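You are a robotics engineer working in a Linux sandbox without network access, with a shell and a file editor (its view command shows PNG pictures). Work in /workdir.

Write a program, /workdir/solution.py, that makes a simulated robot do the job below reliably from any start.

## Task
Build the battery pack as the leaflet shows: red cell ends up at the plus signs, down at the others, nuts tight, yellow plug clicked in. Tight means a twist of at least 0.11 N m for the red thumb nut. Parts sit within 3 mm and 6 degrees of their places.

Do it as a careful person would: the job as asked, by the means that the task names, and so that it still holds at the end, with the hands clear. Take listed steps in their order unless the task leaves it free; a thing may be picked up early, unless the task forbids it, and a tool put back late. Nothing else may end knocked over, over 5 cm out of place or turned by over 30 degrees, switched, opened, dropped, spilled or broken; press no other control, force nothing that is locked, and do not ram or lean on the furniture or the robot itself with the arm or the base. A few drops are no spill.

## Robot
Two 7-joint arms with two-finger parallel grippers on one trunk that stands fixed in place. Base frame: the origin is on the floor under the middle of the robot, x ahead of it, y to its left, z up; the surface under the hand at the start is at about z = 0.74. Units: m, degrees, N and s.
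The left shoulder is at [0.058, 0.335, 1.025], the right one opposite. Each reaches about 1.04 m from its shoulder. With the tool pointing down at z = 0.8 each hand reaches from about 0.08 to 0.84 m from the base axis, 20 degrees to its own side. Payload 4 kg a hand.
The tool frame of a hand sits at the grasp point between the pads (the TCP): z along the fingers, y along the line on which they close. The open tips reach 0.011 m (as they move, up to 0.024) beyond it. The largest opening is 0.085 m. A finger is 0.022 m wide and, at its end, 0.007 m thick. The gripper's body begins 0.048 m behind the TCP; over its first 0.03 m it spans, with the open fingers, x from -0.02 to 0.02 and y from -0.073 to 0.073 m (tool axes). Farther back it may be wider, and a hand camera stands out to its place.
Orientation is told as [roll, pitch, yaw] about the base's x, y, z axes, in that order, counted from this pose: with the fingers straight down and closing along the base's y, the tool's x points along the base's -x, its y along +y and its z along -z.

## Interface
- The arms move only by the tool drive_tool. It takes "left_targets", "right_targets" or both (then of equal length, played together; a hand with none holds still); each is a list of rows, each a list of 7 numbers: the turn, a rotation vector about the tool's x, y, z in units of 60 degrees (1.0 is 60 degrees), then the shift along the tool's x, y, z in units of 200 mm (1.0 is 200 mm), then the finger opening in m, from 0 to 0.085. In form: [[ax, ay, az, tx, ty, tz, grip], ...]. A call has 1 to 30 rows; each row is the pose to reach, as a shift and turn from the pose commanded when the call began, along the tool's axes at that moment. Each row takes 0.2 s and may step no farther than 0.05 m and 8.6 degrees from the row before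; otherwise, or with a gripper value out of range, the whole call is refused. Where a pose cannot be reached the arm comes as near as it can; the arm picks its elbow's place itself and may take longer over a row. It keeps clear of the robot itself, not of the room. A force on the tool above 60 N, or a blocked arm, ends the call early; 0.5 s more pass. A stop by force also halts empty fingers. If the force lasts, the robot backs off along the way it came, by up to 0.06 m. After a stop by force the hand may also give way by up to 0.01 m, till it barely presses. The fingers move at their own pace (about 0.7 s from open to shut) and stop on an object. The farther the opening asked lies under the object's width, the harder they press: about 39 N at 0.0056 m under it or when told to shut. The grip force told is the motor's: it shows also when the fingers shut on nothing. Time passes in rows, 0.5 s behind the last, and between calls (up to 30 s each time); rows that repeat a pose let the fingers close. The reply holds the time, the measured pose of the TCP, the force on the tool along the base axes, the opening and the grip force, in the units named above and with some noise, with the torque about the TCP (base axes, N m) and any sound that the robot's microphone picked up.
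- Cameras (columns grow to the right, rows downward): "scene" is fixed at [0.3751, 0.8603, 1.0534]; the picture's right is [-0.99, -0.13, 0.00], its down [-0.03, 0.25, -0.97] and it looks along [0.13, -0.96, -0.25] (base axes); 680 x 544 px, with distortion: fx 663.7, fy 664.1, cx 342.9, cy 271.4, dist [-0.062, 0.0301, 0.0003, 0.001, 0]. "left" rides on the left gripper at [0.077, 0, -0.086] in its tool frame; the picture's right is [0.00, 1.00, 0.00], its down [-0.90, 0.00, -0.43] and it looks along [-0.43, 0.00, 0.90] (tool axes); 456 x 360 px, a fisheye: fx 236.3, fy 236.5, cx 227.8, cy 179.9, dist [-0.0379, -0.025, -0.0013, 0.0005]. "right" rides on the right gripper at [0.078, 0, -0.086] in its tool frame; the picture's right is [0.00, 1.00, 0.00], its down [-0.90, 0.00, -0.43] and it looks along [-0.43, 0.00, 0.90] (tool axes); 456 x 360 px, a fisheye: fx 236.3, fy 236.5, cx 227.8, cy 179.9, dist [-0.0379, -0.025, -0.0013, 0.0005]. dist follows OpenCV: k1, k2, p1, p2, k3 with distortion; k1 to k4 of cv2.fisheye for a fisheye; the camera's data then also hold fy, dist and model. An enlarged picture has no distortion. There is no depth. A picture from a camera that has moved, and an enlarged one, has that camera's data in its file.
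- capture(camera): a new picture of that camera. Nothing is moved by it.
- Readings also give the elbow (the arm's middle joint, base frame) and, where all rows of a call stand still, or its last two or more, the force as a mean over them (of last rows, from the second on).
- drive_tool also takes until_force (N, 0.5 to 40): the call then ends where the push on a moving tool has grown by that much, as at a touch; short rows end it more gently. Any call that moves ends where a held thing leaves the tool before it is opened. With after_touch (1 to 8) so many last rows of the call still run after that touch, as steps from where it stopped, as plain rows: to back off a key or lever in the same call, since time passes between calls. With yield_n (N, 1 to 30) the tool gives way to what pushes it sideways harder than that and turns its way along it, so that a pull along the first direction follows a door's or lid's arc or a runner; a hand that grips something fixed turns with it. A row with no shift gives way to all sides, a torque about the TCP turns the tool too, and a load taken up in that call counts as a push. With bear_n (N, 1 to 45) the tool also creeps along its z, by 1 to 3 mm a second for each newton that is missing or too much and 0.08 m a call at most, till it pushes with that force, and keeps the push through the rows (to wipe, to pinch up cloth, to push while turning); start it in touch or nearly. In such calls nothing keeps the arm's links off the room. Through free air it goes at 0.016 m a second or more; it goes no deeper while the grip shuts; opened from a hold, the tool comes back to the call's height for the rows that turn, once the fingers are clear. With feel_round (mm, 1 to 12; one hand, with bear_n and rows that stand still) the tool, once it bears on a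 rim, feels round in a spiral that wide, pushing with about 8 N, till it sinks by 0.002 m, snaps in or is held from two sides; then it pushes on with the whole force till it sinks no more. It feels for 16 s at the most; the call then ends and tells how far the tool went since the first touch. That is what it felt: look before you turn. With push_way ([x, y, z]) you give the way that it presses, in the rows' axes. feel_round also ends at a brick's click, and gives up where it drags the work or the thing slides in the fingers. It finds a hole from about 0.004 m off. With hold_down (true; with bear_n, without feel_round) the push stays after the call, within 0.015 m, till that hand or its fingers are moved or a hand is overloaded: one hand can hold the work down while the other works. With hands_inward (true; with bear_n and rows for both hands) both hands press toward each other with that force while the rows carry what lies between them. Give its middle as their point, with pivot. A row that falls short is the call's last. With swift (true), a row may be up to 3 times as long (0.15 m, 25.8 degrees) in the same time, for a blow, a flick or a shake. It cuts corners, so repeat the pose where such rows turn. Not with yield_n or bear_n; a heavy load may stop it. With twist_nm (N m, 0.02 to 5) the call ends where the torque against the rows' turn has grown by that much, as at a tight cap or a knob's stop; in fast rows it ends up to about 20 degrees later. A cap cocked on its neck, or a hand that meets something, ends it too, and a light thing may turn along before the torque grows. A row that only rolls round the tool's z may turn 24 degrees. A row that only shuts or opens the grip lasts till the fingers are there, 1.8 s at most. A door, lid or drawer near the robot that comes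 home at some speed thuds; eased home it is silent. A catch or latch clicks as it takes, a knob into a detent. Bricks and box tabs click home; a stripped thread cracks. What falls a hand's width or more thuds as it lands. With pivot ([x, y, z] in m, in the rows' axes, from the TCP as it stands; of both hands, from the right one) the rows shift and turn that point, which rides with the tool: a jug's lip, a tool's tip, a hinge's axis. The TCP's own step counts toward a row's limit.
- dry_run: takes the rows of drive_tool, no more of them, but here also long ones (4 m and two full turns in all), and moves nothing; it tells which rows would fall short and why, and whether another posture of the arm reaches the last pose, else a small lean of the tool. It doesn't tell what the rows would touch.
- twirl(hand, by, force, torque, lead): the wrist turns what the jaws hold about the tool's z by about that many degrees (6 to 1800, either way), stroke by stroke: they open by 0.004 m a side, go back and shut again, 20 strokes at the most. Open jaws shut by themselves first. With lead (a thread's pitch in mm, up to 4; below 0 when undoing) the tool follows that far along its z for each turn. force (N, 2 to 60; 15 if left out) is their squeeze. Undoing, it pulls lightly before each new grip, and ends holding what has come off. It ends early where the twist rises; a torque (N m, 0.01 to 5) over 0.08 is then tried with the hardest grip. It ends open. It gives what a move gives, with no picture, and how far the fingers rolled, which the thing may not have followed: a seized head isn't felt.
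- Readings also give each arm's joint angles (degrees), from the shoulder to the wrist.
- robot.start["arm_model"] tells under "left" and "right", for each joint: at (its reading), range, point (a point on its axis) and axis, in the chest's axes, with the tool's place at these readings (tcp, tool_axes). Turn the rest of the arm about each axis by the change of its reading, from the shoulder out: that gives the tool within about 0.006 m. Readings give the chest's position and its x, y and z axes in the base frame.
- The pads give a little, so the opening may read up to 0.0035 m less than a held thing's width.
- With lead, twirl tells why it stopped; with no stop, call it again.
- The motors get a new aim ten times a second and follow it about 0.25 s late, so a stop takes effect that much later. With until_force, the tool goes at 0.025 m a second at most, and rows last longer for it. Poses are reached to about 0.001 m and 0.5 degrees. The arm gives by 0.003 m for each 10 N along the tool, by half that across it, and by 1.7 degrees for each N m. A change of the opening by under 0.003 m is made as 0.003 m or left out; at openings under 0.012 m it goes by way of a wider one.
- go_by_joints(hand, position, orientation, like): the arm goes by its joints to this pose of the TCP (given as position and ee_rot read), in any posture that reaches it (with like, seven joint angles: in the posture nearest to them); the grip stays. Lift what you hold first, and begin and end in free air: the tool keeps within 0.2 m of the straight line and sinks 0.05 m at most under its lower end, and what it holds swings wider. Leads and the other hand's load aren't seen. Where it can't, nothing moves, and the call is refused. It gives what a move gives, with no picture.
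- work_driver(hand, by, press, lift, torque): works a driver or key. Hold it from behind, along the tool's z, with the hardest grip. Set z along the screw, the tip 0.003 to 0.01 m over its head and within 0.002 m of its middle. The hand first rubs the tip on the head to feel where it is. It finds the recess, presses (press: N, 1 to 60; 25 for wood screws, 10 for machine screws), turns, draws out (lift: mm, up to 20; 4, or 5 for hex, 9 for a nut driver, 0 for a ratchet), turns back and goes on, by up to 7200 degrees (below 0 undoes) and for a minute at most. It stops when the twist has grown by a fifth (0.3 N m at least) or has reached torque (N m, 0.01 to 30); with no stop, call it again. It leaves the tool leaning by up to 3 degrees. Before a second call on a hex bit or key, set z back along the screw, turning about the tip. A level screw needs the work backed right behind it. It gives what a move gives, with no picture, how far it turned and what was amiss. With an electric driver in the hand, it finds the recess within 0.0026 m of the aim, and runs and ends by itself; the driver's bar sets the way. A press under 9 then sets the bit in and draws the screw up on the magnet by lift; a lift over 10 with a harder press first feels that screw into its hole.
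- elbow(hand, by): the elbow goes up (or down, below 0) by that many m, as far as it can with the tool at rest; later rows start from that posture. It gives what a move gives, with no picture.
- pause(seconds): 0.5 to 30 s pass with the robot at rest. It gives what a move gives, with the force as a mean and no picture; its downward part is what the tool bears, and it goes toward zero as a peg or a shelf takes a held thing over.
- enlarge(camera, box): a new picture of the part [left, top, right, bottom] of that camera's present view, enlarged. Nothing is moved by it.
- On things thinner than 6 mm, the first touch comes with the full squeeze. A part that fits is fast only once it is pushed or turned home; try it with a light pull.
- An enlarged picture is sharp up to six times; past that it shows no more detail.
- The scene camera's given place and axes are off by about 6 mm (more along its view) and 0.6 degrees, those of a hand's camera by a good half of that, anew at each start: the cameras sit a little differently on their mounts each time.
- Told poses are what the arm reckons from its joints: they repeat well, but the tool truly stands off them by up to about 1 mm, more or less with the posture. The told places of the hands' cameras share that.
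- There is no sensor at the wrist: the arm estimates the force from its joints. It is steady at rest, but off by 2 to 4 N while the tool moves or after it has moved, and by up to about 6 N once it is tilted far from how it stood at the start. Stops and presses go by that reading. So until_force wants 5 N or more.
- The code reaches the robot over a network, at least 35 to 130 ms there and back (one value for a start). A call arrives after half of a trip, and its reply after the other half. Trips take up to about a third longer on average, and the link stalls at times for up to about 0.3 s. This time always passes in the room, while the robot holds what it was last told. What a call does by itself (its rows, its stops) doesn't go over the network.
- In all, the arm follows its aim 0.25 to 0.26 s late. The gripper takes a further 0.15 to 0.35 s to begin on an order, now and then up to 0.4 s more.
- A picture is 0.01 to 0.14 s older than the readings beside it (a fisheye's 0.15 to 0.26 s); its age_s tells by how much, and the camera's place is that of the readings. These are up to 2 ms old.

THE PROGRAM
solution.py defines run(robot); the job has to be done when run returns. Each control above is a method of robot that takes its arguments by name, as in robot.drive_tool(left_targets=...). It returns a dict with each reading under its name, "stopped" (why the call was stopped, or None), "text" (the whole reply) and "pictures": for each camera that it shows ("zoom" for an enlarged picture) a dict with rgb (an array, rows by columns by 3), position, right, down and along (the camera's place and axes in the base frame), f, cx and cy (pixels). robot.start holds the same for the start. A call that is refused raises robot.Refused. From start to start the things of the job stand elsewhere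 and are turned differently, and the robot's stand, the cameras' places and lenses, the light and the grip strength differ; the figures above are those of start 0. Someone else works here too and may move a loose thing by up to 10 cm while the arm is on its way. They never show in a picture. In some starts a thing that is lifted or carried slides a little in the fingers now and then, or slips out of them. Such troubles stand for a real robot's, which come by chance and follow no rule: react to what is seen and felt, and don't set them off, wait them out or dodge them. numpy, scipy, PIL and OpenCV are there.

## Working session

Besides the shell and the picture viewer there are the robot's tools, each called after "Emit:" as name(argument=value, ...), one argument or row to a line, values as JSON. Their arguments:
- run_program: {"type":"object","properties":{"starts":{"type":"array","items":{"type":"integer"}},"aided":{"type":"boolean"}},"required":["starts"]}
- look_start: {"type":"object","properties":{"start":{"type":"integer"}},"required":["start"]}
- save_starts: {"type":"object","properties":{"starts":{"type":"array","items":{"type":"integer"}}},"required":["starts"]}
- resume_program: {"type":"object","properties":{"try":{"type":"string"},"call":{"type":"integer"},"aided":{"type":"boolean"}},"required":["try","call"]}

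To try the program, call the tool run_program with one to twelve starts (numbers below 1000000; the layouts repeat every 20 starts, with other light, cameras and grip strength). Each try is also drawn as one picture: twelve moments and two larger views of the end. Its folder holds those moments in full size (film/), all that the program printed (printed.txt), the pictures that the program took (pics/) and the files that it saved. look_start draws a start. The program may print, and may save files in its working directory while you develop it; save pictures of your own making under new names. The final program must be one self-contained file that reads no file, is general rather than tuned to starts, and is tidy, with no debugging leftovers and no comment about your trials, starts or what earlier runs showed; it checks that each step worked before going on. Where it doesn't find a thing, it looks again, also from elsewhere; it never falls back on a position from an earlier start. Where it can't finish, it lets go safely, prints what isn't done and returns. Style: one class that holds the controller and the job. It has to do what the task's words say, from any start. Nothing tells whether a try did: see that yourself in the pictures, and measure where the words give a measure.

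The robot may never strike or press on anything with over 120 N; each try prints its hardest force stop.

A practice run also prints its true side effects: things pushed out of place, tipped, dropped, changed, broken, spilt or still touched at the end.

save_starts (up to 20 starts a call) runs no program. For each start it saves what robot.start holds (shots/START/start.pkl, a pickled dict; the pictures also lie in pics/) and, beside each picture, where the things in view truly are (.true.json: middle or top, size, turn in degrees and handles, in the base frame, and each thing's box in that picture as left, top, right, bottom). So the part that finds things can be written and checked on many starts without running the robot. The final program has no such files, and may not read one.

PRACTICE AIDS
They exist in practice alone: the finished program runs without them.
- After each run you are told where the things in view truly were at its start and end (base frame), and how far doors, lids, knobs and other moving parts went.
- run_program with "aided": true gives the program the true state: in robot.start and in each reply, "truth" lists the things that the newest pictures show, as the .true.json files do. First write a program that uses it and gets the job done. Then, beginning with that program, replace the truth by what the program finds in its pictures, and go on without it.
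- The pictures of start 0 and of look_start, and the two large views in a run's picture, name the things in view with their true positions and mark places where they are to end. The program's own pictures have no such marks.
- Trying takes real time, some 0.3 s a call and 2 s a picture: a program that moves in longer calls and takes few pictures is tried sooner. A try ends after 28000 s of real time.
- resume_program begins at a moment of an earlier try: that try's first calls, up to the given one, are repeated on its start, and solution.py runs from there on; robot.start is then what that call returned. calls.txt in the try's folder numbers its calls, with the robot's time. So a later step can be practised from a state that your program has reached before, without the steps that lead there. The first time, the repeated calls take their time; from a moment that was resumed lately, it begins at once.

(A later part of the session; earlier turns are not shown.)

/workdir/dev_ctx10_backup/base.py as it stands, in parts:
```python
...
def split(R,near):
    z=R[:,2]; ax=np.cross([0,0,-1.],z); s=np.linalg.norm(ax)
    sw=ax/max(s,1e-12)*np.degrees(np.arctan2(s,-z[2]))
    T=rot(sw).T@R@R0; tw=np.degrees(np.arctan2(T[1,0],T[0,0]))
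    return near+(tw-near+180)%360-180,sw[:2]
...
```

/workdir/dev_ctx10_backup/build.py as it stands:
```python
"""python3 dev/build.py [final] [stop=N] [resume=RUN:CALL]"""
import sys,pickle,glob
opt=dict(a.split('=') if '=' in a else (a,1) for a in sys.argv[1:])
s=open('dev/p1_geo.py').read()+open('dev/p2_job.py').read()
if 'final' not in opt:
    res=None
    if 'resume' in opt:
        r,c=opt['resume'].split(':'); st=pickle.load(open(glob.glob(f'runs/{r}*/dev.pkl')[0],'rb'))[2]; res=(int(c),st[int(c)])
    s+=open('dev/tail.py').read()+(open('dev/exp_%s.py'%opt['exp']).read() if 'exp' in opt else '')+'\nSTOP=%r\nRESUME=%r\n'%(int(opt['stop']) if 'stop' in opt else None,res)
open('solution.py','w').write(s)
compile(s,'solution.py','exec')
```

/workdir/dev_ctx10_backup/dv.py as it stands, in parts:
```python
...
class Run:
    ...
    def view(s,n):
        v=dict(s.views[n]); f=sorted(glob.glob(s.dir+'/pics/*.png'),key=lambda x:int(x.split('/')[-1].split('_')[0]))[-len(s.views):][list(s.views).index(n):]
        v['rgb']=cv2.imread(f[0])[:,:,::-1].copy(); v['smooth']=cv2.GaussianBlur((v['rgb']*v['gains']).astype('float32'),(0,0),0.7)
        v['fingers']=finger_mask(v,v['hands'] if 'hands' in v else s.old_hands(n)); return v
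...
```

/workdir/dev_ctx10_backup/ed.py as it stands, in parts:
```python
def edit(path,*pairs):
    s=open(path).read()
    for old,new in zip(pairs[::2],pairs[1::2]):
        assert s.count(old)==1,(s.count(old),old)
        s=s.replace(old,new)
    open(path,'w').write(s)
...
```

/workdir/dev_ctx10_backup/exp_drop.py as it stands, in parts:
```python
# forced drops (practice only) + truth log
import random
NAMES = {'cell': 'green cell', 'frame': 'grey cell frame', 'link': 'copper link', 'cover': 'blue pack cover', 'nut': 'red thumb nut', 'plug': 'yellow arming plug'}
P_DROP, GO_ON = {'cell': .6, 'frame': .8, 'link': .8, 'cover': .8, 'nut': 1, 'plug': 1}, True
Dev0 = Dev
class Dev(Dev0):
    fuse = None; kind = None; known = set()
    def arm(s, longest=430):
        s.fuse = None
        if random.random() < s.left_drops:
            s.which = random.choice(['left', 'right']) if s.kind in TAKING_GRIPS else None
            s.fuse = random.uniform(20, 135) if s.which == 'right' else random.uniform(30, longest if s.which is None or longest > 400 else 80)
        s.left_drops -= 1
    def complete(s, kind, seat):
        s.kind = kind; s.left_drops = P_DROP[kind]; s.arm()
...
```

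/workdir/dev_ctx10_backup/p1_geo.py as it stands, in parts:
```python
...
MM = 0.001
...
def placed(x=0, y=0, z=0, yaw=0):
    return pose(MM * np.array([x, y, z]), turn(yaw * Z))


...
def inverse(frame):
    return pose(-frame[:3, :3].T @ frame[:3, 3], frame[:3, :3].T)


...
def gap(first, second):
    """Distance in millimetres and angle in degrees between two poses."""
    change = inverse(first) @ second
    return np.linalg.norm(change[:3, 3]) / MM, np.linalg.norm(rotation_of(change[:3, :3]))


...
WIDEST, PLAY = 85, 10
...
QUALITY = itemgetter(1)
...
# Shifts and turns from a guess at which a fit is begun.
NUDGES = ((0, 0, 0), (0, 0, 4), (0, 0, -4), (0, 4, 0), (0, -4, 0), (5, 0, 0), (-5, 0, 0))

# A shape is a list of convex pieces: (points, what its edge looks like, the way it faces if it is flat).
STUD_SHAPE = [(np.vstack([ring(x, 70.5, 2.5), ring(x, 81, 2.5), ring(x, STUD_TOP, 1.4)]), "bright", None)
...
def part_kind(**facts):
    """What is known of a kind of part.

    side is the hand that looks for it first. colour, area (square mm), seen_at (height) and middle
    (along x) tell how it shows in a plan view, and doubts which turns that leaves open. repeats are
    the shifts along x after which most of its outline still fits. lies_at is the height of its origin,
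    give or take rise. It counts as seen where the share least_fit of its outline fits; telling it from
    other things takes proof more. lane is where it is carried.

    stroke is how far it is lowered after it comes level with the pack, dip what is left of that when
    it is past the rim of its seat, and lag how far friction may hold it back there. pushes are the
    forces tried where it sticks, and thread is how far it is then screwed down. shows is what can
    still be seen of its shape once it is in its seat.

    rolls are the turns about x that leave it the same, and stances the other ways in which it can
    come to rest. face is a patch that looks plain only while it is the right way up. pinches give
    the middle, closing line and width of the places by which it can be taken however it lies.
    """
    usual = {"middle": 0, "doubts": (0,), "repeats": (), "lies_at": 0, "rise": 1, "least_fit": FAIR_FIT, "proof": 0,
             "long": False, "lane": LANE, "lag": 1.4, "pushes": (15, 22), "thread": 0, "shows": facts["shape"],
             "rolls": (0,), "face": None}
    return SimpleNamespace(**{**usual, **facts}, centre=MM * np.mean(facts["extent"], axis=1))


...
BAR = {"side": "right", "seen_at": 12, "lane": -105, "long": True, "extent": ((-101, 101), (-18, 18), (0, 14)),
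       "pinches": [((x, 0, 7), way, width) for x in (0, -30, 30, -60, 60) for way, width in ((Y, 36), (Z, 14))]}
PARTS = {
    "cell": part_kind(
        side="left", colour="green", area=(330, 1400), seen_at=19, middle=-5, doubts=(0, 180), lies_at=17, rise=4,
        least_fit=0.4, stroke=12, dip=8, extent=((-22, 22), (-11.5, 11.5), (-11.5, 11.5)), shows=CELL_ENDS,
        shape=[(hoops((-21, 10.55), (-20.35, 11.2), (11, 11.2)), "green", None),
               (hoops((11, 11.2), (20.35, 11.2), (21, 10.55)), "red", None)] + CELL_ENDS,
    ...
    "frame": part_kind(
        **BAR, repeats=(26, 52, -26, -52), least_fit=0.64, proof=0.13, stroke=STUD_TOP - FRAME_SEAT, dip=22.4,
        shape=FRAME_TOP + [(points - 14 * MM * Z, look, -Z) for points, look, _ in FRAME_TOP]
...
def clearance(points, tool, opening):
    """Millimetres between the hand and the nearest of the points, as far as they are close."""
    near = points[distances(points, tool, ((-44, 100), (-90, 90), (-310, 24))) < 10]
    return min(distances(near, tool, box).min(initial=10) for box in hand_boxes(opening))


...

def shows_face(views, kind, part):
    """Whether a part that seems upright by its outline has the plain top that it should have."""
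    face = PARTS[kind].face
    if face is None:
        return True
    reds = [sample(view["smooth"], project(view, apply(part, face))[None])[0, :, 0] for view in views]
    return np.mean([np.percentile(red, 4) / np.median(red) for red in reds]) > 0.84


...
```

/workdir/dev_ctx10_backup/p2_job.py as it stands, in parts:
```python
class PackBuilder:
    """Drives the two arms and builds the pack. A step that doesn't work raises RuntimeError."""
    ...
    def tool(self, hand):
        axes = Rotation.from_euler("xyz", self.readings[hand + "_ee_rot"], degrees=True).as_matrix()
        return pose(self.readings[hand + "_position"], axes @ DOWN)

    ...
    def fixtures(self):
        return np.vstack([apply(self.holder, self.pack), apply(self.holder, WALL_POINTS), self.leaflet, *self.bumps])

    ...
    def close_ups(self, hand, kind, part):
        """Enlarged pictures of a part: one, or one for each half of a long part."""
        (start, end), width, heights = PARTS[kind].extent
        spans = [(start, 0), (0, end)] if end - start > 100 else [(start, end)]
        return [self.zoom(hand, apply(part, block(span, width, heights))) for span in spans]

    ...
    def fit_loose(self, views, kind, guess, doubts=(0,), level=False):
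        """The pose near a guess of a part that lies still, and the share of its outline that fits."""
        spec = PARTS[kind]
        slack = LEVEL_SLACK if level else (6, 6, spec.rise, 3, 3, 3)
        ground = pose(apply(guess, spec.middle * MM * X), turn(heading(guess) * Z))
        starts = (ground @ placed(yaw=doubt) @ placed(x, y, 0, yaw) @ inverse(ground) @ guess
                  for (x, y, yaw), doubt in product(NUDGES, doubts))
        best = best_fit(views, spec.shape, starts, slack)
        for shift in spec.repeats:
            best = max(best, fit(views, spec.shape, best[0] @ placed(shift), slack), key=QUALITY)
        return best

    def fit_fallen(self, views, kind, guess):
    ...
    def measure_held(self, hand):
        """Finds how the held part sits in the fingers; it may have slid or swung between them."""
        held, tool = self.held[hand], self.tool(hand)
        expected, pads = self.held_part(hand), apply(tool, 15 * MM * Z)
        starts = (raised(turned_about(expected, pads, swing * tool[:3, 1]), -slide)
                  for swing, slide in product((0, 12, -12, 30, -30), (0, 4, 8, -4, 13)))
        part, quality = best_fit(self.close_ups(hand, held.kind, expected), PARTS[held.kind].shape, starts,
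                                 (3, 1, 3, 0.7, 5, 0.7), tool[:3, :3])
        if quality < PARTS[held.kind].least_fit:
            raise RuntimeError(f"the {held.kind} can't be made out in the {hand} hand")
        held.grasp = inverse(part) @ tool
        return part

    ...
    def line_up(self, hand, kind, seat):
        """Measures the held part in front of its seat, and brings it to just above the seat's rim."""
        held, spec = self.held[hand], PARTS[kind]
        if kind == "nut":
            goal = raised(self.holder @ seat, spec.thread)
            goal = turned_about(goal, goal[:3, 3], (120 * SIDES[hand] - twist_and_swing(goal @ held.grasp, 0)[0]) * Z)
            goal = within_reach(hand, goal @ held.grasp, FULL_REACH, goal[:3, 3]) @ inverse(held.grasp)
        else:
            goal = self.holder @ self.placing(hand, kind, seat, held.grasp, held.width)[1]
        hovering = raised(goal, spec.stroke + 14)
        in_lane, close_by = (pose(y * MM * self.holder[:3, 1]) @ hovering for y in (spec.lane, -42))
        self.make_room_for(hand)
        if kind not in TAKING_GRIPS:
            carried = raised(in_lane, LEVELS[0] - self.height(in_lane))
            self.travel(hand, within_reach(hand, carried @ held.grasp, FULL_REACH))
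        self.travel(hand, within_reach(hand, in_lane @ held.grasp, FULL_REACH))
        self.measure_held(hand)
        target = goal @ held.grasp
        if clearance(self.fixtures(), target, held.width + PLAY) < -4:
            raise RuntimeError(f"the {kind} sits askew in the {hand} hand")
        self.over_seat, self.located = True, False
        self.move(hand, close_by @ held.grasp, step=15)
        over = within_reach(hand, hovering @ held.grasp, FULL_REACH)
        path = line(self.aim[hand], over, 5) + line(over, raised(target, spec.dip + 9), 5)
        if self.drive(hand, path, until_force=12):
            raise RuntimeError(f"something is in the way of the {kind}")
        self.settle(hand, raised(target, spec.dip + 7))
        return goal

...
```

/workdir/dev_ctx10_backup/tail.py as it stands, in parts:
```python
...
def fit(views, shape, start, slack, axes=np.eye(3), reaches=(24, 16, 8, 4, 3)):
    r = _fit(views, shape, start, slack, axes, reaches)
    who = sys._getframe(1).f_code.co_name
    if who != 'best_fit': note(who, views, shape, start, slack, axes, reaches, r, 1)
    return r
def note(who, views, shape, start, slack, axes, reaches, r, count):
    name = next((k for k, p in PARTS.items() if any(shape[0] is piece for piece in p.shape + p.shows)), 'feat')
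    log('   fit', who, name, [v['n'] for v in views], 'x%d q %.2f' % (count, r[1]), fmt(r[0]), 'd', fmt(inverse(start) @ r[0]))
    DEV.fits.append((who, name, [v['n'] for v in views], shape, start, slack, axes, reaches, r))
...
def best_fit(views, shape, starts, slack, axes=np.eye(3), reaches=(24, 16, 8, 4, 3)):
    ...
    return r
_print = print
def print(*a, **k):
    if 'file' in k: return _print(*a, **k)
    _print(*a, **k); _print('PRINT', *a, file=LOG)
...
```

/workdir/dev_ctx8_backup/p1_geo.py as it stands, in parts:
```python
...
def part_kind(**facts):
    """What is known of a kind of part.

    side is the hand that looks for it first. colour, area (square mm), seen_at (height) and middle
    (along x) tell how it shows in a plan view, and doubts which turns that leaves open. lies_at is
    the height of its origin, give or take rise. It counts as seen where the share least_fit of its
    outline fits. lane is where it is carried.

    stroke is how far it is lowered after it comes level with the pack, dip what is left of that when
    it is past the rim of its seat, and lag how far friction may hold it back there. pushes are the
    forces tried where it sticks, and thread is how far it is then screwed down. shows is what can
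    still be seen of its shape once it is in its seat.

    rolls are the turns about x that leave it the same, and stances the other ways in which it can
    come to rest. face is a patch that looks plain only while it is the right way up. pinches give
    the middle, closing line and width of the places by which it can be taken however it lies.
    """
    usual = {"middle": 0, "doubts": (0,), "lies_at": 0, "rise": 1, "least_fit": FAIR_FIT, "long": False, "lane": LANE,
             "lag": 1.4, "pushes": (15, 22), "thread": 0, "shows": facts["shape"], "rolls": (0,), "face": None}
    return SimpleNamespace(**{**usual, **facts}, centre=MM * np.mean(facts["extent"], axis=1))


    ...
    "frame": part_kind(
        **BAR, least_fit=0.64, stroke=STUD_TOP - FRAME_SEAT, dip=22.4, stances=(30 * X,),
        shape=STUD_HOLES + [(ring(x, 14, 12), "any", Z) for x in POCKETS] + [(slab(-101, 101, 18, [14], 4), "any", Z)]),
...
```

View /workdir/dev/m.png

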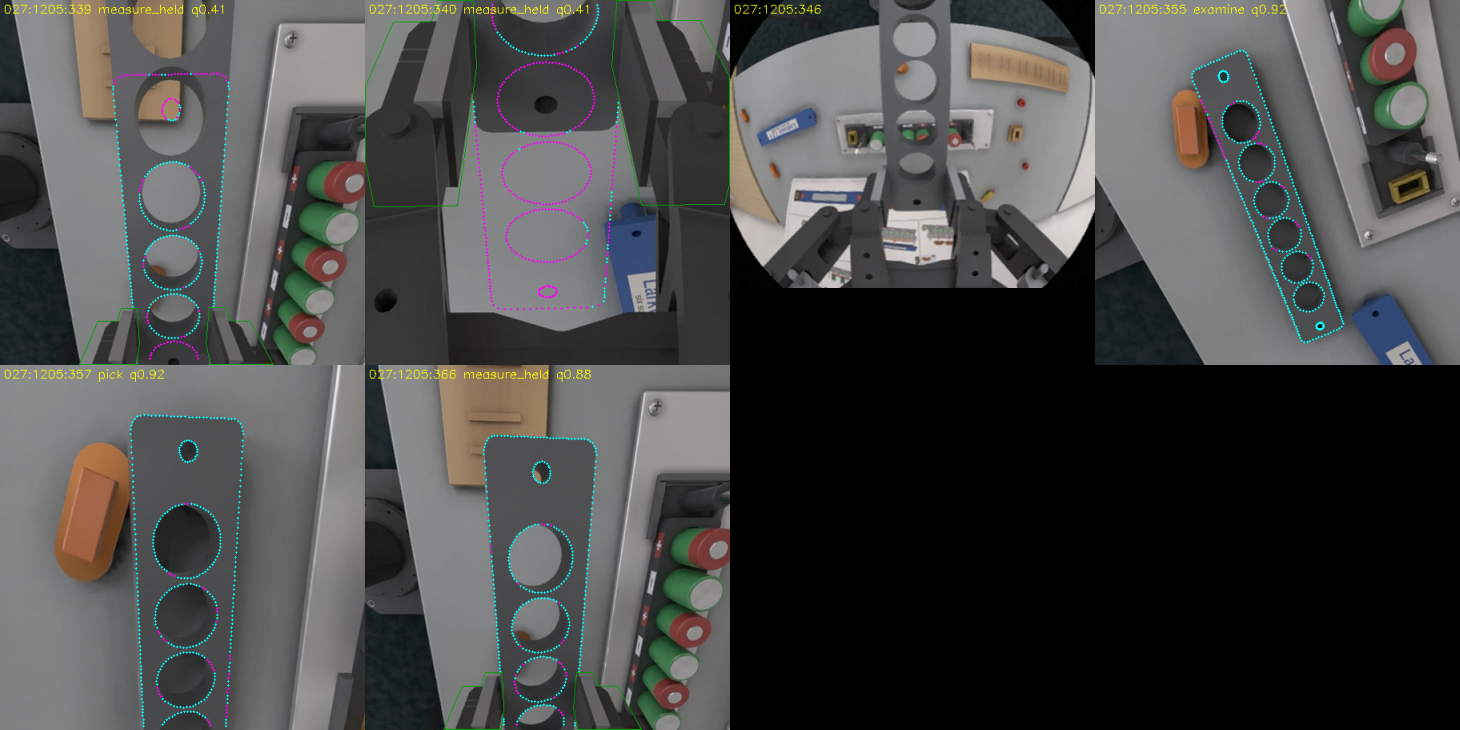

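```bash
cd /workdir && export OMP_NUM_THREADS=1 && sed -n 1,40p dev/dv.py && cat > dev/t_shift.py <<'E'
import sys,glob; sys.path.insert(0,'dev')
from dv import *
for d in sorted(glob.glob('runs/02[67]_*')):
    r=Run(d[5:8]+':'+d.split('start')[1])
    for kind in ('cover','frame'):
        F=[f for f in r.fits if f[0]=='measure_held' and f[1]==kind]
        who,name,ns,shape,start,slack,axes,reaches,res=F[0]
        views=[r.view(n) for n in ns]
        out=[]
        for sh in (8,15,26,52,-8,-15,-26,-52):
            p,q=fit(views,shape,res[0]@placed(sh),slack,axes)
            out.append('%+3.0f:%.2f'%((inverse(res[0])@p)[0,3]/MM,q))
        print(d[5:],kind,' '.join('%.2f'%f[-1][1] for f in F[:3]),'|',' '.join(out))
E
python3 dev/t_shift.py | sort -k2,2 -s
```

```text
import sys,glob,pickle,cv2,numpy as np
sys.path.insert(0,'dev')
from mont import mont
exec(open('dev/p1_geo.py').read()+open('dev/p2_job.py').read())
np.set_printoptions(precision=2,suppress=True,linewidth=200)
def fmt(T): return '[%s | %s]' % (' '.join('%.2f' % v for v in T[:3, 3] / MM), ' '.join('%.1f' % v for v in rotation_of(T[:3, :3])))
class Run:
    def __init__(s,r):
        s.dir=glob.glob('runs/'+r.replace(':','_start')+('' if ':' in r else '*'))[0]; s.views,s.fits,s.states=pickle.load(open(s.dir+'/dev.pkl','rb'))
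    def view(s,n):
        v=dict(s.views[n]); f=sorted(glob.glob(s.dir+'/pics/*.png'),key=lambda x:int(x.split('/')[-1].split('_')[0]))[-len(s.views):][list(s.views).index(n):]
        v['rgb']=cv2.imread(f[0])[:,:,::-1].copy(); v['smooth']=cv2.GaussianBlur((v['rgb']*v['gains']).astype('float32'),(0,0),0.7)
        v['fingers']=finger_mask(v,v['hands'] if 'hands' in v else s.old_hands(n)); return v
    def old_hands(s,n):
        import re
        H={}
        for l in open(s.dir+'/log.txt'):
            m=re.match(r'(\d+) t\d+ \S+ (\w) \d+ \[(.*?)\] \[(.*?)\] F .* o([\d.]+) j4',l)
            if m and int(m[1])<=n: H[m[2]]=(pose(np.array(m[3].split(),float)*MM,Rotation.from_euler('xyz',eval(m[4]),degrees=True).as_matrix()@DOWN),float(m[5]))
        return list(H.values())
    def builder(s,n):
        b=PackBuilder.__new__(PackBuilder); v=s.views[n]; b.holder,b.leaflet,b.pack=v['holder'],v['leaflet'],v['pack']; return b
def show(rgb): return np.ascontiguousarray((255*np.clip(rgb/255.,0,1)**0.75).astype('uint8')[:,:,::-1])
def overlay(v,shape,T,text=''):
    im=show(v['rgb']*v['gains'])
    for P,N,c in outline(v,shape,T):
        px=project(v,apply(T,P)); e,ok=find_edges(v,px,N,c,3); good=ok&(np.abs(((px-e)*N).sum(1))<1.3)
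        for q,g in zip(px,good): cv2.circle(im,tuple(np.round(q).astype(int)),1,(255,255,0) if g else (255,0,255),-1)
    cv2.drawContours(im,cv2.findContours(v['fingers'],cv2.RETR_LIST,cv2.CHAIN_APPROX_SIMPLE)[0],-1,(0,160,0),1)
    cv2.putText(im,text,(4,16),0,0.5,(0,255,255),1); return im
if __name__=='__main__':
    r=Run(sys.argv[1]); ims=[]
    for n in map(int,sys.argv[2:]):
        F=[f for f in r.fits if n in f[2]]; v=r.view(n)
        if F:
            f=max(F,key=lambda f:f[-1][1]); ims.append(overlay(v,f[3],f[-1][0],'%d %s %s q%.2f'%(n,f[0],f[1],f[-1][1])))
        else:
            ims.append(show(v['rgb']*v['gains'])); cv2.putText(ims[-1],str(n),(4,16),0,0.5,(0,255,255),1)
    mont(ims,min(4,len(ims)),'dev/m.png',0.9)
026_start1100 cover 0.95 0.93 |  +6:0.77 +13:0.74 +25:0.75 +52:0.61  -4:0.73 -12:0.70 -24:0.66 -52:0.52
026_start1102 cover 1.00 0.98 |  +0:1.00 +13:0.70 +27:0.73 +51:0.62  -0:1.00 -11:0.70 -27:0.61 -52:0.52
026_start1104 cover 0.98 0.97 |  +1:0.80 +13:0.71 +24:0.73 +51:0.62  -9:0.72 -11:0.71 -22:0.63 -52:0.52
026_start1105 cover 1.00 0.99 |  +6:0.74 +11:0.70 +23:0.63 +51:0.55  -0:0.99 -12:0.71 -26:0.73 -53:0.61
026_start1107 cover 0.94 0.92 |  +6:0.77 +15:0.76 +26:0.73 +51:0.63  -4:0.74 -11:0.70 -25:0.63 -52:0.51
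026_start1108 cover 0.95 0.91 |  +6:0.74 +11:0.72 +27:0.72 +51:0.62  -0:0.95  -9:0.70 -26:0.63 -52:0.51
026_start1109 cover 1.00 0.98 |  +5:0.84 +14:0.81 +24:0.78 +51:0.71  -9:0.75  -9:0.74 -26:0.66 -53:0.56
026_start1110 cover 1.00 0.98 |  +0:0.84 +14:0.70 +26:0.72 +51:0.62  -0:1.00 -11:0.70 -26:0.63 -52:0.53
026_start1112 cover 0.87 0.85 | +11:0.70 +15:0.72 +26:0.72 +56:0.59  -9:0.69 -12:0.66 -26:0.62 -53:0.50
026_start1113 cover 0.98 0.96 |  +4:0.77 +15:0.79 +26:0.76 +52:0.63  -9:0.76 -12:0.73 -25:0.65 -52:0.52
026_start1114 cover 1.00 0.97 |  +0:0.99 +10:0.73 +25:0.73 +53:0.61  -6:0.74 -11:0.70 -23:0.64 -51:0.55
026_start1118 cover 0.93 0.91 |  +9:0.74 +11:0.73 +26:0.74 +53:0.61  -0:0.82 -12:0.68 -25:0.62 -51:0.53
027_start1200 cover 0.92 0.91 |  +6:0.71 +13:0.68 +24:0.62 +51:0.52  -9:0.75 -14:0.72 -26:0.75 -53:0.61
027_start1201 cover 1.00 0.98 |  +5:0.77 +13:0.75 +27:0.76 +52:0.63  -8:0.74 -12:0.74 -26:0.65 -52:0.53
027_start1202 cover 0.99 0.99 |  +1:0.82 +14:0.70 +26:0.73 +52:0.63  -6:0.73 -12:0.71 -22:0.64 -52:0.53
027_start1203 cover 1.00 0.98 |  +0:0.94 +10:0.70 +24:0.62 +52:0.53  -7:0.73 -15:0.75 -23:0.74 -52:0.62
027_start1204 cover 0.96 0.93 |  +6:0.74 +11:0.74 +27:0.73 +52:0.61  -0:0.96 -12:0.70 -22:0.63 -52:0.51
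027_start1205 cover 1.00 0.99 |  +6:0.74 +11:0.70 +22:0.64 +51:0.54  -0:0.92 -12:0.72 -26:0.74 -53:0.60
027_start1206 cover 1.00 0.97 |  +1:0.86 +12:0.71 +23:0.65 +52:0.53  -7:0.73 -16:0.76 -25:0.75 -52:0.62
027_start1211 cover 1.00 0.97 |  +6:0.74 +12:0.70 +20:0.64 +51:0.54  -0:0.94  -9:0.73 -26:0.73 -53:0.61
027_start1215 cover 0.97 0.94 |  +6:0.74 +15:0.75 +25:0.73 +51:0.63  -9:0.72 -11:0.70 -22:0.63 -52:0.52
027_start1216 cover 1.00 0.98 |  +0:1.00 +14:0.72 +25:0.72 +52:0.62  +0:1.00 -11:0.71 -26:0.62 -53:0.51
027_start1217 cover 1.00 0.98 |  +0:1.00 +15:0.82 +27:0.77 +51:0.74  -8:0.79 -12:0.73 -26:0.67 -53:0.55
027_start1219 cover 1.00 0.98 |  +0:0.99 +14:0.73 +24:0.73 +52:0.61  -0:1.00 -11:0.70 -26:0.62 -52:0.52
026_start1100 frame 0.90 0.87 |  +8:0.56 +14:0.60 +26:0.81 +52:0.77  -8:0.54 -15:0.50 -26:0.80 -52:0.76
026_start1102 frame 0.91 0.87 |  +9:0.25 +13:0.33 +26:0.69 +52:0.65  -8:0.28 -15:0.32 -26:0.73 -52:0.66
026_start1104 frame 0.92 0.88 0.88 |  +8:0.38 +13:0.37 +26:0.73 +52:0.69  -9:0.33 -12:0.33 -26:0.75 -52:0.67
026_start1105 frame 0.92 0.91 0.92 |  +8:0.32 +13:0.33 +26:0.70 +52:0.68  -7:0.22 -14:0.28 -26:0.72 -52:0.66
026_start1107 frame 0.90 0.87 0.89 |  +8:0.47 +14:0.47 +26:0.74 +52:0.71  -8:0.48 -15:0.51 -26:0.78 -52:0.72
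026_start1108 frame 0.88 0.85 |  +8:0.34 +14:0.29 +26:0.73 +52:0.65  -9:0.27 -14:0.31 -26:0.71 -52:0.68
026_start1109 frame 0.88 0.88 |  +5:0.37 +16:0.36 +26:0.70 +52:0.68  -8:0.30 -14:0.39 -26:0.76 -52:0.73
026_start1110 frame 0.93 0.89 |  +8:0.33 +13:0.34 +26:0.71 +52:0.69  -6:0.28 -13:0.29 -26:0.76 -52:0.69
026_start1112 frame 0.91 0.88 |  +8:0.40 +13:0.44 +26:0.72 +52:0.69  -7:0.30 -15:0.35 -26:0.75 -52:0.70
026_start1113 frame 0.91 0.89 |  +8:0.58 +14:0.65 +26:0.85 +52:0.82  -7:0.54 -15:0.53 -26:0.88 -52:0.83
026_start1114 frame 0.93 0.90 |  +6:0.35 +13:0.35 +26:0.72 +52:0.69  -8:0.27 -13:0.31 -26:0.74 -51:0.65
026_start1118 frame 0.87 0.87 |  +8:0.26 +15:0.36 +26:0.73 +52:0.68  -8:0.42 -15:0.44 -26:0.74 -52:0.67
027_start1200 frame 0.85 0.86 |  +8:0.45 +14:0.45 +26:0.74 +52:0.73  -8:0.46 -14:0.46 -26:0.76 -52:0.71
027_start1201 frame 0.90 0.92 0.88 |  +8:0.50 +14:0.52 +26:0.78 +52:0.72  -8:0.48 -14:0.59 -26:0.80 -52:0.75
027_start1202 frame 0.91 0.89 |  +7:0.42 +13:0.38 +26:0.72 +52:0.68  -9:0.35 -14:0.37 -26:0.76 -52:0.71
027_start1203 frame 0.94 0.89 0.88 |  +7:0.36 +13:0.34 +26:0.74 +52:0.70 -10:0.33 -14:0.26 -26:0.76 -52:0.71
027_start1204 frame 0.89 0.91 |  +8:0.28 +13:0.40 +26:0.70 +52:0.65  -5:0.33 -15:0.38 -26:0.74 -52:0.64
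027_start1205 frame 0.41 0.39 0.88 | +11:0.19 +15:0.20 +26:0.28 +52:0.21 -10:0.27 -13:0.25 -26:0.53 -52:0.64
027_start1206 frame 0.91 0.90 0.89 |  +8:0.47 +15:0.41 +26:0.76 +52:0.72  -9:0.36 -15:0.40 -26:0.77 -52:0.72
027_start1211 frame 0.91 0.92 |  +7:0.37 +13:0.33 +26:0.71 +52:0.66  -9:0.30 -15:0.32 -26:0.73 -52:0.66
027_start1215 frame 0.89 0.83 |  +8:0.35 +14:0.33 +26:0.71 +52:0.66  -9:0.32 -15:0.36 -26:0.74 -52:0.67
027_start1216 frame 0.94 0.93 |  +7:0.30 +15:0.28 +26:0.72 +52:0.67  -9:0.31 -15:0.34 -26:0.75 -52:0.68
027_start1217 frame 0.89 0.85 |  +6:0.44 +15:0.37 +26:0.72 +52:0.70  -8:0.35 -14:0.43 -26:0.78 -51:0.59
027_start1219 frame 0.93 0.91 0.91 |  +6:0.32 +13:0.33 +26:0.73 +52:0.70  -7:0.22 -16:0.35 -26:0.75 -52:0.67
```

```bash
cd /workdir && export OMP_NUM_THREADS=1 && cat dev/ed.py && cat > dev/t_shift2.py <<'E'
import sys,glob,time; sys.path.insert(0,'dev')
from dv import *
from multiprocessing import Pool
def one(d):
    cv2.setNumThreads(1)
    r=Run(d[5:8]+':'+d.split('start')[1]); out=[]
    for who,name,ns,shape,start,slack,axes,reaches,res in r.fits:
        if name in ('cover','frame') and who in ('measure_held','examine','pick'):
            views=[r.view(n) for n in ns]; t=time.process_time()
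            R=[fit(views,shape,res[0]@placed(6.5*k),slack,axes) for k in range(-12,13) if k]
            far=[(q,(inverse(res[0])@p)[0,3]/MM) for p,q in R if gap(p,res[0])[0]>2]
            q,x=max(far)
            out.append((res[1]-q,d[5:],name,who,ns,round(res[1],2),round(q,2),round(x,1),round(time.process_time()-t,1)))
    return out
if __name__=='__main__':
    with Pool(4) as p: A=sum(p.map(one,sorted(glob.glob('runs/02[67]_*'))),[])
    print(len(A))
    for a in sorted(A)[:22]: print('%.2f'%a[0],*a[1:])
E
time python3 dev/t_shift2.py
```

```text
def edit(path,*pairs):
    s=open(path).read()
    for old,new in zip(pairs[::2],pairs[1::2]):
        assert s.count(old)==1,(s.count(old),old)
        s=s.replace(old,new)
    open(path,'w').write(s)
def swap(path,start,end,new):
    s=open(path).read(); assert s.count(start)==1,start
    a=s.index(start); b=s.index(end,a); open(path,'w').write(s[:a]+new+s[b:])
G,J='dev/p1_geo.py','dev/p2_job.py'
216
-0.48 027_start1205 frame measure_held [343, 344] 0.39 0.87 -77.8 1.2
-0.46 027_start1205 frame measure_held [339, 340] 0.41 0.88 -77.9 1.2
-0.38 027_start1203 frame pick [357, 358] 0.26 0.64 -64.5 1.3
-0.05 027_start1206 frame pick [348, 349] 0.35 0.4 -65.1 1.3
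0.03 026_start1113 frame measure_held [303, 304] 0.91 0.88 -26.0 1.3
0.05 026_start1113 frame measure_held [309, 310] 0.89 0.84 -25.9 1.3
0.07 027_start1201 frame examine [295] 0.85 0.78 -27.1 0.8
0.07 027_start1201 frame pick [297, 298] 0.88 0.81 -26.1 1.4
0.08 026_start1100 frame measure_held [313, 314] 0.87 0.8 -25.8 1.3
0.08 027_start1200 frame measure_held [311, 312] 0.86 0.78 25.8 1.4
0.08 026_start1113 frame examine [292] 0.9 0.82 25.9 0.8
0.09 026_start1113 frame pick [294, 295] 0.97 0.88 -26.1 1.4
0.09 027_start1217 frame measure_held [322, 323] 0.85 0.76 -26.0 1.3
0.09 027_start1201 frame measure_held [316, 317] 0.88 0.79 25.8 1.3
0.09 027_start1200 frame measure_held [305, 306] 0.85 0.76 -25.9 1.3
0.09 026_start1100 frame measure_held [307, 308] 0.9 0.81 25.7 1.3
0.10 026_start1109 frame measure_held [308, 309] 0.88 0.79 -26.0 1.3
0.10 027_start1200 cover examine [413] 1.0 0.9 -2.1 0.9
0.10 026_start1107 frame measure_held [318, 319] 0.85 0.76 -25.9 1.3
0.10 026_start1100 frame pick [298, 299] 0.87 0.77 25.9 1.4
0.10 027_start1205 cover examine [491] 1.0 0.89 -2.1 0.8
0.10 027_start1217 frame pick [292, 293] 0.89 0.78 26.1 1.3
real	2m25.831s
user	4m36.904s
sys	0m0.338s
```

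```bash
cd /workdir && export OMP_NUM_THREADS=1 && python3 - <<'E'
import sys; sys.path.insert(0,'dev')
from ed import *
edit(G,
'''    (along x) tell how it shows in a plan view, and doubts which turns that leaves open. repeats are
    the shifts along x after which most of its outline still fits. lies_at is the height of its origin,
    give or take rise. It counts as seen where the share least_fit of its outline fits; telling it from
    other things takes proof more. lane is where it is carried.
''','''    (along x) tell how it shows in a plan view, and doubts which turns that leaves open. lies_at is the
    height of its origin, give or take rise. It counts as seen where the share least_fit of its outline
    fits; telling it from other things takes proof more. lane is where it is carried.
''',
'''"doubts": (0,), "repeats": (), "lies_at"''','''"doubts": (0,), "lies_at"''',
'''**BAR, repeats=(26, 52, -26, -52), least_fit''','''**BAR, least_fit''',
'''(5, 0, 0), (-5, 0, 0))
''','''(5, 0, 0), (-5, 0, 0))
LENGTHWISE_SHIFTS = [6.5 * k for k in range(-13, 14) if k]
''',
'''def shows_face(''','''def best_lengthwise(views, kind, first, slack, axes=np.eye(3)):
    """A first fit, or a clearly better one further along a long part, most of whose outline fits in many places."""
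    spec, (part, quality) = PARTS[kind], first
    others = [fit(views, spec.shape, part @ placed(x), slack, axes) for x in LENGTHWISE_SHIFTS if spec.long]
    return max((other for other in others if other[1] > quality + 0.02), key=QUALITY, default=first)


def shows_face(''')
edit(J,
'''        best = best_fit(views, spec.shape, starts, slack)
        for shift in spec.repeats:
            best = max(best, fit(views, spec.shape, best[0] @ placed(shift), slack), key=QUALITY)
        return best
''','''        return best_lengthwise(views, kind, best_fit(views, spec.shape, starts, slack), slack)
''',
'''        part, quality = best_fit(self.close_ups(hand, held.kind, expected), PARTS[held.kind].shape, starts,
                                 (3, 1, 3, 0.7, 5, 0.7), tool[:3, :3])
''','''        views, slack = self.close_ups(hand, held.kind, expected), (3, 1, 3, 0.7, 5, 0.7)
        first = best_fit(views, PARTS[held.kind].shape, starts, slack, tool[:3, :3])
        part, quality = best_lengthwise(views, held.kind, first, slack, tool[:3, :3])
''',
'''        target = goal @ held.grasp
        if clearance(self.fixtures(), target, held.width + PLAY) < -4:
''','''        target, lopsided = goal @ held.grasp, spec.long and abs(held.grasp[0, 3]) > 45 * MM
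        if lopsided or clearance(self.fixtures(), target, held.width + PLAY) < -4:
''')
edit('dev/tail.py',"if who != 'best_fit':","if who not in ('best_fit', 'best_lengthwise'):",
"_print = print\n","""_along = best_lengthwise
def best_lengthwise(views, kind, first, slack, axes=np.eye(3)):
    r = _along(views, kind, first, slack, axes)
    if r is not first: note('along', views, PARTS[kind].shape, first[0], slack, axes, (24, 16, 8, 4, 3), r, 26)
    return r
_print = print
""")
open('dev/exp_off.py','w').write('''
import random
Dev0 = Dev
class Dev(Dev0):
    todo = 0
    def steps(s): return [x for x in PackBuilder.steps(s) if x[0] in ('frame', 'cover')]
    def complete(s, kind, seat):
        s.todo = 1; return super().complete(kind, seat)
    def close_on(s, kind, part, choice):
        if s.todo:
            s.todo = 0; x = random.choice([-1, 1]) * random.uniform(12, 75); print('OFF', kind, round(x)); part = part @ placed(x)
        super().close_on(kind, part, choice)
''')
E
grep -n repeats dev/p1_geo.py dev/p2_job.py; python3 dev/build.py && timeout 500 python3 dev/fake.py 2 0.02 | tail -3; python3 dev/build.py exp=off
```

```text
   put cover r w 36 tilt 0 gap 0.0 [ -0. -95.];Trouble: the nut doesn't find its way into its seat.
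The pack is built.
seed 1 calls 630 rows 3818 x 0.477 cpu 70
```

Emit:
run_program(
  starts=[1205,1113,1207,1212],
  aided=true,
)

```text
start 1205: the program ran to its end; ended at 210 s after 115 calls; force stops 0; side effects: none; picture: runs/028_start1205/film.png
truly, at the start (base frame, m): green cell middle [0.44, 0.346, 0.759], turned -89.0 degrees; green cell middle [0.44, 0.304, 0.759], turned -89.0 degrees; green cell middle [0.441, 0.262, 0.759], turned -89.0 degrees; green cell middle [0.442, 0.22, 0.759], turned -89.0 degrees; green cell middle [0.443, 0.178, 0.759], turned -89.0 degrees; green cell middle [0.444, 0.136, 0.759], turned -89.0 degrees; grey cell frame middle [0.455, -0.281, 0.747], turned -77.0 degrees; copper link middle [0.458, -0.021, 0.748], turned -110.0 degrees; copper link middle [0.519, -0.435, 0.748], turned 37.0 degrees; copper link middle [0.679, -0.359, 0.748], turned 13.0 degrees; blue pack cover middle [0.563, -0.28, 0.747], turned -76.0 degrees; red thumb nut middle [0.661, 0.273, 0.746], turned 114.0 degrees; red thumb nut middle [0.513, 0.223, 0.746], turned 130.0 degrees; yellow arming plug middle [0.74, 0.19, 0.746], turned -38.0 degrees; cell board middle [0.442, 0.241, 0.745], turned -89.0 degrees; plug rest middle [0.581, 0.223, 0.746], turned -88.0 degrees
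truly, at the end (base frame, m): green cell middle [0.44, 0.346, 0.759], turned -89.0 degrees; green cell middle [0.44, 0.304, 0.759], turned -89.0 degrees; green cell middle [0.441, 0.262, 0.759], turned -89.0 degrees; green cell middle [0.442, 0.22, 0.759], turned -89.0 degrees; green cell middle [0.443, 0.178, 0.759], turned -89.0 degrees; green cell middle [0.444, 0.136, 0.759], turned -89.0 degrees; grey cell frame middle [0.58, 0.014, 0.791], turned -88.0 degrees; copper link middle [0.458, -0.021, 0.748], turned -110.0 degrees; copper link middle [0.519, -0.435, 0.748], turned 37.0 degrees; copper link middle [0.679, -0.359, 0.748], turned 13.0 degrees; blue pack cover middle [0.579, 0.014, 0.805], turned 92.0 degrees; red thumb nut middle [0.661, 0.273, 0.746], turned 114.0 degrees; red thumb nut middle [0.513, 0.223, 0.746], turned 130.0 degrees; yellow arming plug middle [0.74, 0.19, 0.746], turned -38.0 degrees; cell board middle [0.442, 0.241, 0.745], turned -89.0 degrees; folded yellow club t-shirt middle [0.418, 0.677, 0.75], turned -89.0 degrees
OFF frame -20
OFF cover 30
The pack is built.

start 1113: the program ran to its end; ended at 268 s after 164 calls; force stops 0; side effects: none; picture: runs/028_start1113/film.png
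truly, at the start (base frame, m): green cell middle [0.394, 0.327, 0.759], turned -99.0 degrees; green cell middle [0.388, 0.286, 0.759], turned -99.0 degrees; green cell middle [0.381, 0.245, 0.759], turned -99.0 degrees; green cell middle [0.375, 0.203, 0.759], turned -99.0 degrees; green cell middle [0.368, 0.162, 0.759], turned -99.0 degrees; green cell middle [0.362, 0.12, 0.759], turned -99.0 degrees; grey cell frame middle [0.372, -0.238, 0.747], turned -92.0 degrees; copper link middle [0.355, -0.419, 0.748], turned -104.0 degrees; copper link middle [0.679, -0.395, 0.748], turned 121.0 degrees; copper link middle [0.599, -0.37, 0.748], turned -4.0 degrees; blue pack cover middle [0.434, -0.335, 0.747], turned -88.0 degrees; red thumb nut middle [0.486, 0.253, 0.746], turned 38.0 degrees; red thumb nut middle [0.552, 0.206, 0.746], turned -61.0 degrees; yellow arming plug middle [0.577, 0.122, 0.746], turned -59.0 degrees; plug rest middle [0.506, 0.153, 0.746], turned -92.0 degrees; cell board middle [0.378, 0.224, 0.745], turned -99.0 degrees
truly, at the end (base frame, m): green cell middle [0.394, 0.327, 0.759], turned -99.0 degrees; green cell middle [0.388, 0.286, 0.759], turned -99.0 degrees; green cell middle [0.381, 0.245, 0.759], turned -99.0 degrees; green cell middle [0.375, 0.203, 0.759], turned -99.0 degrees; green cell middle [0.368, 0.162, 0.759], turned -99.0 degrees; green cell middle [0.362, 0.12, 0.759], turned -99.0 degrees; grey cell frame middle [0.49, -0.057, 0.791], turned -92.0 degrees; copper link middle [0.355, -0.419, 0.748], turned -104.0 degrees; copper link middle [0.679, -0.395, 0.748], turned 121.0 degrees; copper link middle [0.599, -0.37, 0.748], turned -4.0 degrees; blue pack cover middle [0.49, -0.057, 0.805], turned -92.0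 degrees; red thumb nut middle [0.486, 0.253, 0.746], turned 38.0 degrees; red thumb nut middle [0.552, 0.206, 0.746], turned -61.0 degrees; yellow arming plug middle [0.577, 0.122, 0.746], turned -59.0 degrees; folded yellow club t-shirt middle [0.37, 0.612, 0.771], turned -90.0 degrees; folded yellow club t-shirt middle [0.373, 0.616, 0.75], turned -93.0 degrees
OFF frame -22
Trouble: the frame sits askew in the right hand.
Trouble: the frame sits askew in the right hand.
Trouble: the frame slipped out of the right hand.
OFF cover 74
Trouble: the cover sits askew in the right hand.
Trouble: the cover sits askew in the right hand.
The pack is built.

start 1207: the program ran to its end; ended at 246 s after 141 calls; force stops 0; side effects: none; picture: runs/028_start1207/film.png
truly, at the start (base frame, m): green cell middle [0.45, 0.366, 0.759], turned -98.0 degrees; green cell middle [0.445, 0.324, 0.759], turned -98.0 degrees; green cell middle [0.439, 0.283, 0.759], turned -98.0 degrees; green cell middle [0.433, 0.241, 0.759], turned -98.0 degrees; green cell middle [0.427, 0.2, 0.759], turned -98.0 degrees; green cell middle [0.422, 0.158, 0.759], turned -98.0 degrees; grey cell frame middle [0.464, -0.315, 0.747], turned 97.0 degrees; copper link middle [0.463, -0.093, 0.748], turned -112.0 degrees; copper link middle [0.654, 0.067, 0.748], turned -37.0 degrees; copper link middle [0.545, -0.286, 0.748], turned -4.0 degrees; blue pack cover middle [0.652, -0.27, 0.747], turned -110.0 degrees; red thumb nut middle [0.622, 0.397, 0.746], turned 54.0 degrees; red thumb nut middle [0.59, 0.308, 0.746], turned 143.0 degrees; yellow arming plug middle [0.611, 0.157, 0.746], turned -41.0 degrees; cell holder middle [0.579, -0.021, 0.784], turned -84.0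 degrees; cell board middle [0.436, 0.262, 0.745], turned -98.0 degrees
truly, at the end (base frame, m): green cell middle [0.45, 0.366, 0.759], turned -98.0 degrees; green cell middle [0.445, 0.324, 0.759], turned -98.0 degrees; green cell middle [0.439, 0.283, 0.759], turned -98.0 degrees; green cell middle [0.433, 0.241, 0.759], turned -98.0 degrees; green cell middle [0.427, 0.2, 0.759], turned -98.0 degrees; green cell middle [0.422, 0.158, 0.759], turned -98.0 degrees; grey cell frame middle [0.578, -0.009, 0.791], turned 96.0 degrees; copper link middle [0.463, -0.093, 0.748], turned -112.0 degrees; copper link middle [0.654, 0.067, 0.748], turned -37.0 degrees; copper link middle [0.545, -0.286, 0.748], turned -4.0 degrees; blue pack cover middle [0.578, -0.009, 0.805], turned -84.0 degrees; red thumb nut middle [0.622, 0.397, 0.746], turned 54.0 degrees; red thumb nut middle [0.59, 0.308, 0.746], turned 143.0 degrees; yellow arming plug middle [0.611, 0.157, 0.746], turned -41.0 degrees; folded yellow club t-shirt middle [0.368, 0.637, 0.771], turned -82.0 degrees; cell board middle [0.436, 0.262, 0.745], turned -98.0 degrees
OFF frame -16
OFF cover 71
Trouble: the cover sits askew in the right hand.
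Trouble: the cover sits askew in the right hand.
The pack is built.

start 1212: the program ran to its end; ended at 339 s after 183 calls; force stops 0; side effects: none; picture: runs/028_start1212/film.png
truly, at the start (base frame, m): green cell middle [0.533, 0.295, 0.759], turned -85.0 degrees; green cell middle [0.536, 0.253, 0.759], turned -85.0 degrees; green cell middle [0.54, 0.212, 0.759], turned -85.0 degrees; green cell middle [0.544, 0.17, 0.759], turned -85.0 degrees; green cell middle [0.548, 0.128, 0.759], turned -85.0 degrees; green cell middle [0.552, 0.086, 0.759], turned -85.0 degrees; grey cell frame middle [0.597, -0.304, 0.747], turned 100.0 degrees; copper link middle [0.781, -0.265, 0.748], turned 142.0 degrees; copper link middle [0.746, 0.025, 0.748], turned 29.0 degrees; copper link middle [0.708, -0.326, 0.748], turned 73.0 degrees; blue pack cover middle [0.832, -0.456, 0.747], turned -159.0 degrees; red thumb nut middle [0.692, 0.259, 0.746], turned 65.0 degrees; red thumb nut middle [0.609, 0.262, 0.746], turned -63.0 degrees; yellow arming plug middle [0.74, 0.139, 0.746], turned 137.0 degrees; cell board middle [0.542, 0.191, 0.745], turned -85.0 degrees; plug rest middle [0.67, 0.177, 0.746], turned -85.0 degrees
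truly, at the end (base frame, m): green cell middle [0.533, 0.295, 0.759], turned -85.0 degrees; green cell middle [0.536, 0.253, 0.759], turned -85.0 degrees; green cell middle [0.54, 0.212, 0.759], turned -85.0 degrees; green cell middle [0.544, 0.17, 0.759], turned -85.0 degrees; green cell middle [0.548, 0.128, 0.759], turned -85.0 degrees; green cell middle [0.552, 0.086, 0.759], turned -85.0 degrees; grey cell frame middle [0.679, -0.033, 0.791], turned 95.0 degrees; copper link middle [0.781, -0.265, 0.748], turned 142.0 degrees; copper link middle [0.746, 0.025, 0.748], turned 29.0 degrees; copper link middle [0.708, -0.326, 0.748], turned 73.0 degrees; blue pack cover middle [0.679, -0.033, 0.805], turned -85.0 degrees; red thumb nut middle [0.692, 0.259, 0.746], turned 65.0 degrees; red thumb nut middle [0.609, 0.262, 0.746], turned -63.0 degrees; yellow arming plug middle [0.74, 0.139, 0.746], turned 137.0 degrees; cell board middle [0.542, 0.191, 0.745], turned -85.0 degrees
OFF frame -69
Trouble: the frame sits askew in the right hand.
Trouble: the frame sits askew in the right hand.
Trouble: the frame slipped out of the right hand.
Trouble: the frame slipped out of the right hand.
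OFF cover -52
Trouble: the cover sits askew in the right hand.
Trouble: the cover sits askew in the right hand.
The pack is built.
```

```bash
cd /workdir && for s in 1113 1212; do grep -n "PRINT\|PICK\|held\|along\|put_down" runs/028_start$s/log.txt | cut -c1-135 | head -24; echo; done
```

```text
38:PICK frame [372.64 -237.38 740.07 | -0.0 -0.0 -91.9] right cost 2.5 [-25.00 0.00 26.96 | 0.0 0.0 0.0]
41:PRINT OFF frame -22
50:   fit measure_held frame [69, 70] x25 q 0.74 [385.00 -51.82 835.31 | -0.2 -0.5 -91.5] d [-2.71 -0.47 -1.67 | 0.1 -0.3 -0.0]
51:   fit along frame [69, 70] x26 q 0.88 [384.36 -76.11 836.77 | 0.2 -0.0 -91.5] d [24.30 0.02 1.29 | -0.0 0.5 0.0]
52:   held [46.59 -0.46 -27.21 | 0.0 0.2 0.0]
53:PRINT Trouble: the frame sits askew in the right hand.
56:   fit measure_held frame [73, 74] x1 q 0.87 [385.77 -53.88 836.84 | 0.2 -0.1 -91.5] d [-0.04 0.31 -0.03 | 0.0 -0.1 0.0]
57:   held [46.55 -0.16 -27.24 | 0.1 0.1 0.0]
58:PRINT Trouble: the frame sits askew in the right hand.
59:75 t127 travel<free_spot<set_aside<recover r 20 [386.2 -17.1 889.2] [-0.1, -0.3, -71.5] F [-1.0, -1.2, 1.6] T [0.29, 0.06, -0.02] o0
61:PRINT Trouble: the frame slipped out of the right hand.
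67:PICK frame [397.22 -55.55 740.37 | 0.0 0.0 -89.4] right cost 0.0 [0.00 0.00 26.96 | 0.0 0.0 0.0]
78:   fit measure_held frame [92, 93] x1 q 0.92 [384.90 -54.51 835.90 | 0.2 0.0 -91.5] d [0.21 -0.15 -0.53 | 0.2 -0.1 -0.1]
79:   held [0.21 -0.15 -27.50 | 0.2 -0.1 -0.1]
85:   fit measure_held frame [98, 99] x1 q 0.88 [490.44 -56.62 807.18 | 0.3 -0.0 -91.5] d [-0.03 -0.25 0.08 | 0.1 0.1 0.1]
86:   held [0.18 -0.40 -27.42 | 0.3 0.1 0.0]
103:PICK cover [434.49 -334.83 740.76 | 0.0 0.0 91.9] right cost 0.0 [0.00 0.00 26.96 | 0.0 0.0 180.0]
106:PRINT OFF cover 74
115:   fit measure_held cover [124, 125] x25 q 0.41 [384.95 -68.62 836.40 | -0.8 0.5 88.5] d [-14.84 0.76 -0.94 | -0.1 0.8 -0.2]
116:   fit along cover [124, 125] x26 q 0.79 [383.40 -128.49 837.01 | -0.4 -0.0 88.5] d [-59.90 -0.04 -0.27 | -0.1 -0.6 0.0]
117:   held [74.73 -0.95 -27.28 | -0.4 -0.3 179.8]
118:PRINT Trouble: the cover sits askew in the right hand.
121:   fit measure_held cover [128, 129] x25 q 0.69 [385.79 -53.74 837.27 | 0.1 -0.1 88.5] d [0.27 -0.45 -0.13 | 0.0 0.1 0.1]
122:   held [74.47 -0.50 -27.41 | -0.4 -0.3 179.9]

39:PICK frame [596.35 -303.76 739.57 | 0.0 0.0 -79.6] right cost 0.0 [0.00 0.00 26.96 | 0.0 0.0 0.0]
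42:PRINT OFF frame -69
51:   fit measure_held frame [70, 71] x25 q 0.47 [575.30 -44.27 835.64 | 0.4 0.4 -84.7] d [0.65 0.19 -0.30 | -0.1 0.6 0.0]
52:   fit along frame [70, 71] x26 q 0.91 [581.78 -113.37 835.32 | 0.2 -0.1 -84.7] d [69.40 0.06 0.28 | 0.1 -0.4 0.0]
53:   held [70.05 0.26 -27.70 | 0.0 0.2 0.0]
54:PRINT Trouble: the frame sits askew in the right hand.
57:   fit measure_held frame [74, 75] x1 q 0.82 [575.25 -43.27 836.33 | 0.1 -0.1 95.4] d [-0.16 -0.24 0.61 | 0.0 -0.2 -0.0]
58:   held [69.89 0.01 -27.10 | 0.1 -0.0 -0.0]
59:PRINT Trouble: the frame sits askew in the right hand.
60:76 t154 travel<free_spot<set_aside<recover r 30 [577.4 -68.  946.3] [0.0, 0.0, -82.3] F [-1.3, -0.4, 0.5] T [-0.07, -0.17, -0.25] o0
62:PRINT Trouble: the frame slipped out of the right hand.
68:PICK frame [567.02 -140.10 739.83 | 0.0 0.0 92.4] right cost 0.0 [0.00 0.00 26.96 | 0.0 0.0 180.0]
77:91 t176 travel<line_up r 10 [575.1 -43.  804.9] [0.0, -0.3, -84.7] F [0.6, 0.1, 0.7] T [0.03, 0.13, -0.19] o0.0 J(20 53 -18 72 17 58
79:PRINT Trouble: the frame slipped out of the right hand.
85:PICK frame [587.29 -79.59 739.83 | 0.0 0.0 -85.8] right cost 0.0 [0.00 0.00 26.96 | 0.0 0.0 0.0]
96:   fit measure_held frame [108, 109] x1 q 0.93 [575.29 -44.10 835.75 | 0.4 0.1 -84.4] d [0.36 0.12 -0.18 | 0.1 0.2 0.1]
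97:   held [0.36 0.12 -27.15 | 0.1 0.2 0.1]
103:   fit measure_held frame [114, 115] x1 q 0.92 [679.86 -33.68 806.47 | 0.2 -0.1 -84.7] d [0.19 -0.06 0.22 | 0.0 -0.1 -0.1]
104:   held [0.55 0.06 -26.93 | 0.1 0.1 0.1]
121:PICK cover [831.38 -455.00 739.43 | 0.0 0.0 20.6] right cost 10.6 [-5.77 0.00 29.11 | -25.1 0.0 178.2]
124:PRINT OFF cover -52
134:   fit measure_held cover [141, 142] x25 q 0.54 [573.75 -32.35 836.49 | -0.6 0.4 95.3] d [10.42 0.19 -0.63 | -0.1 0.7 -0.2]
135:   fit along cover [141, 142] x26 q 0.99 [569.89 8.98 836.09 | -0.7 0.6 95.3] d [41.51 -0.00 0.06 | 0.0 0.2 -0.0]
136:   held [-47.13 -0.08 -44.95 | -26.4 -0.1 177.9]
```

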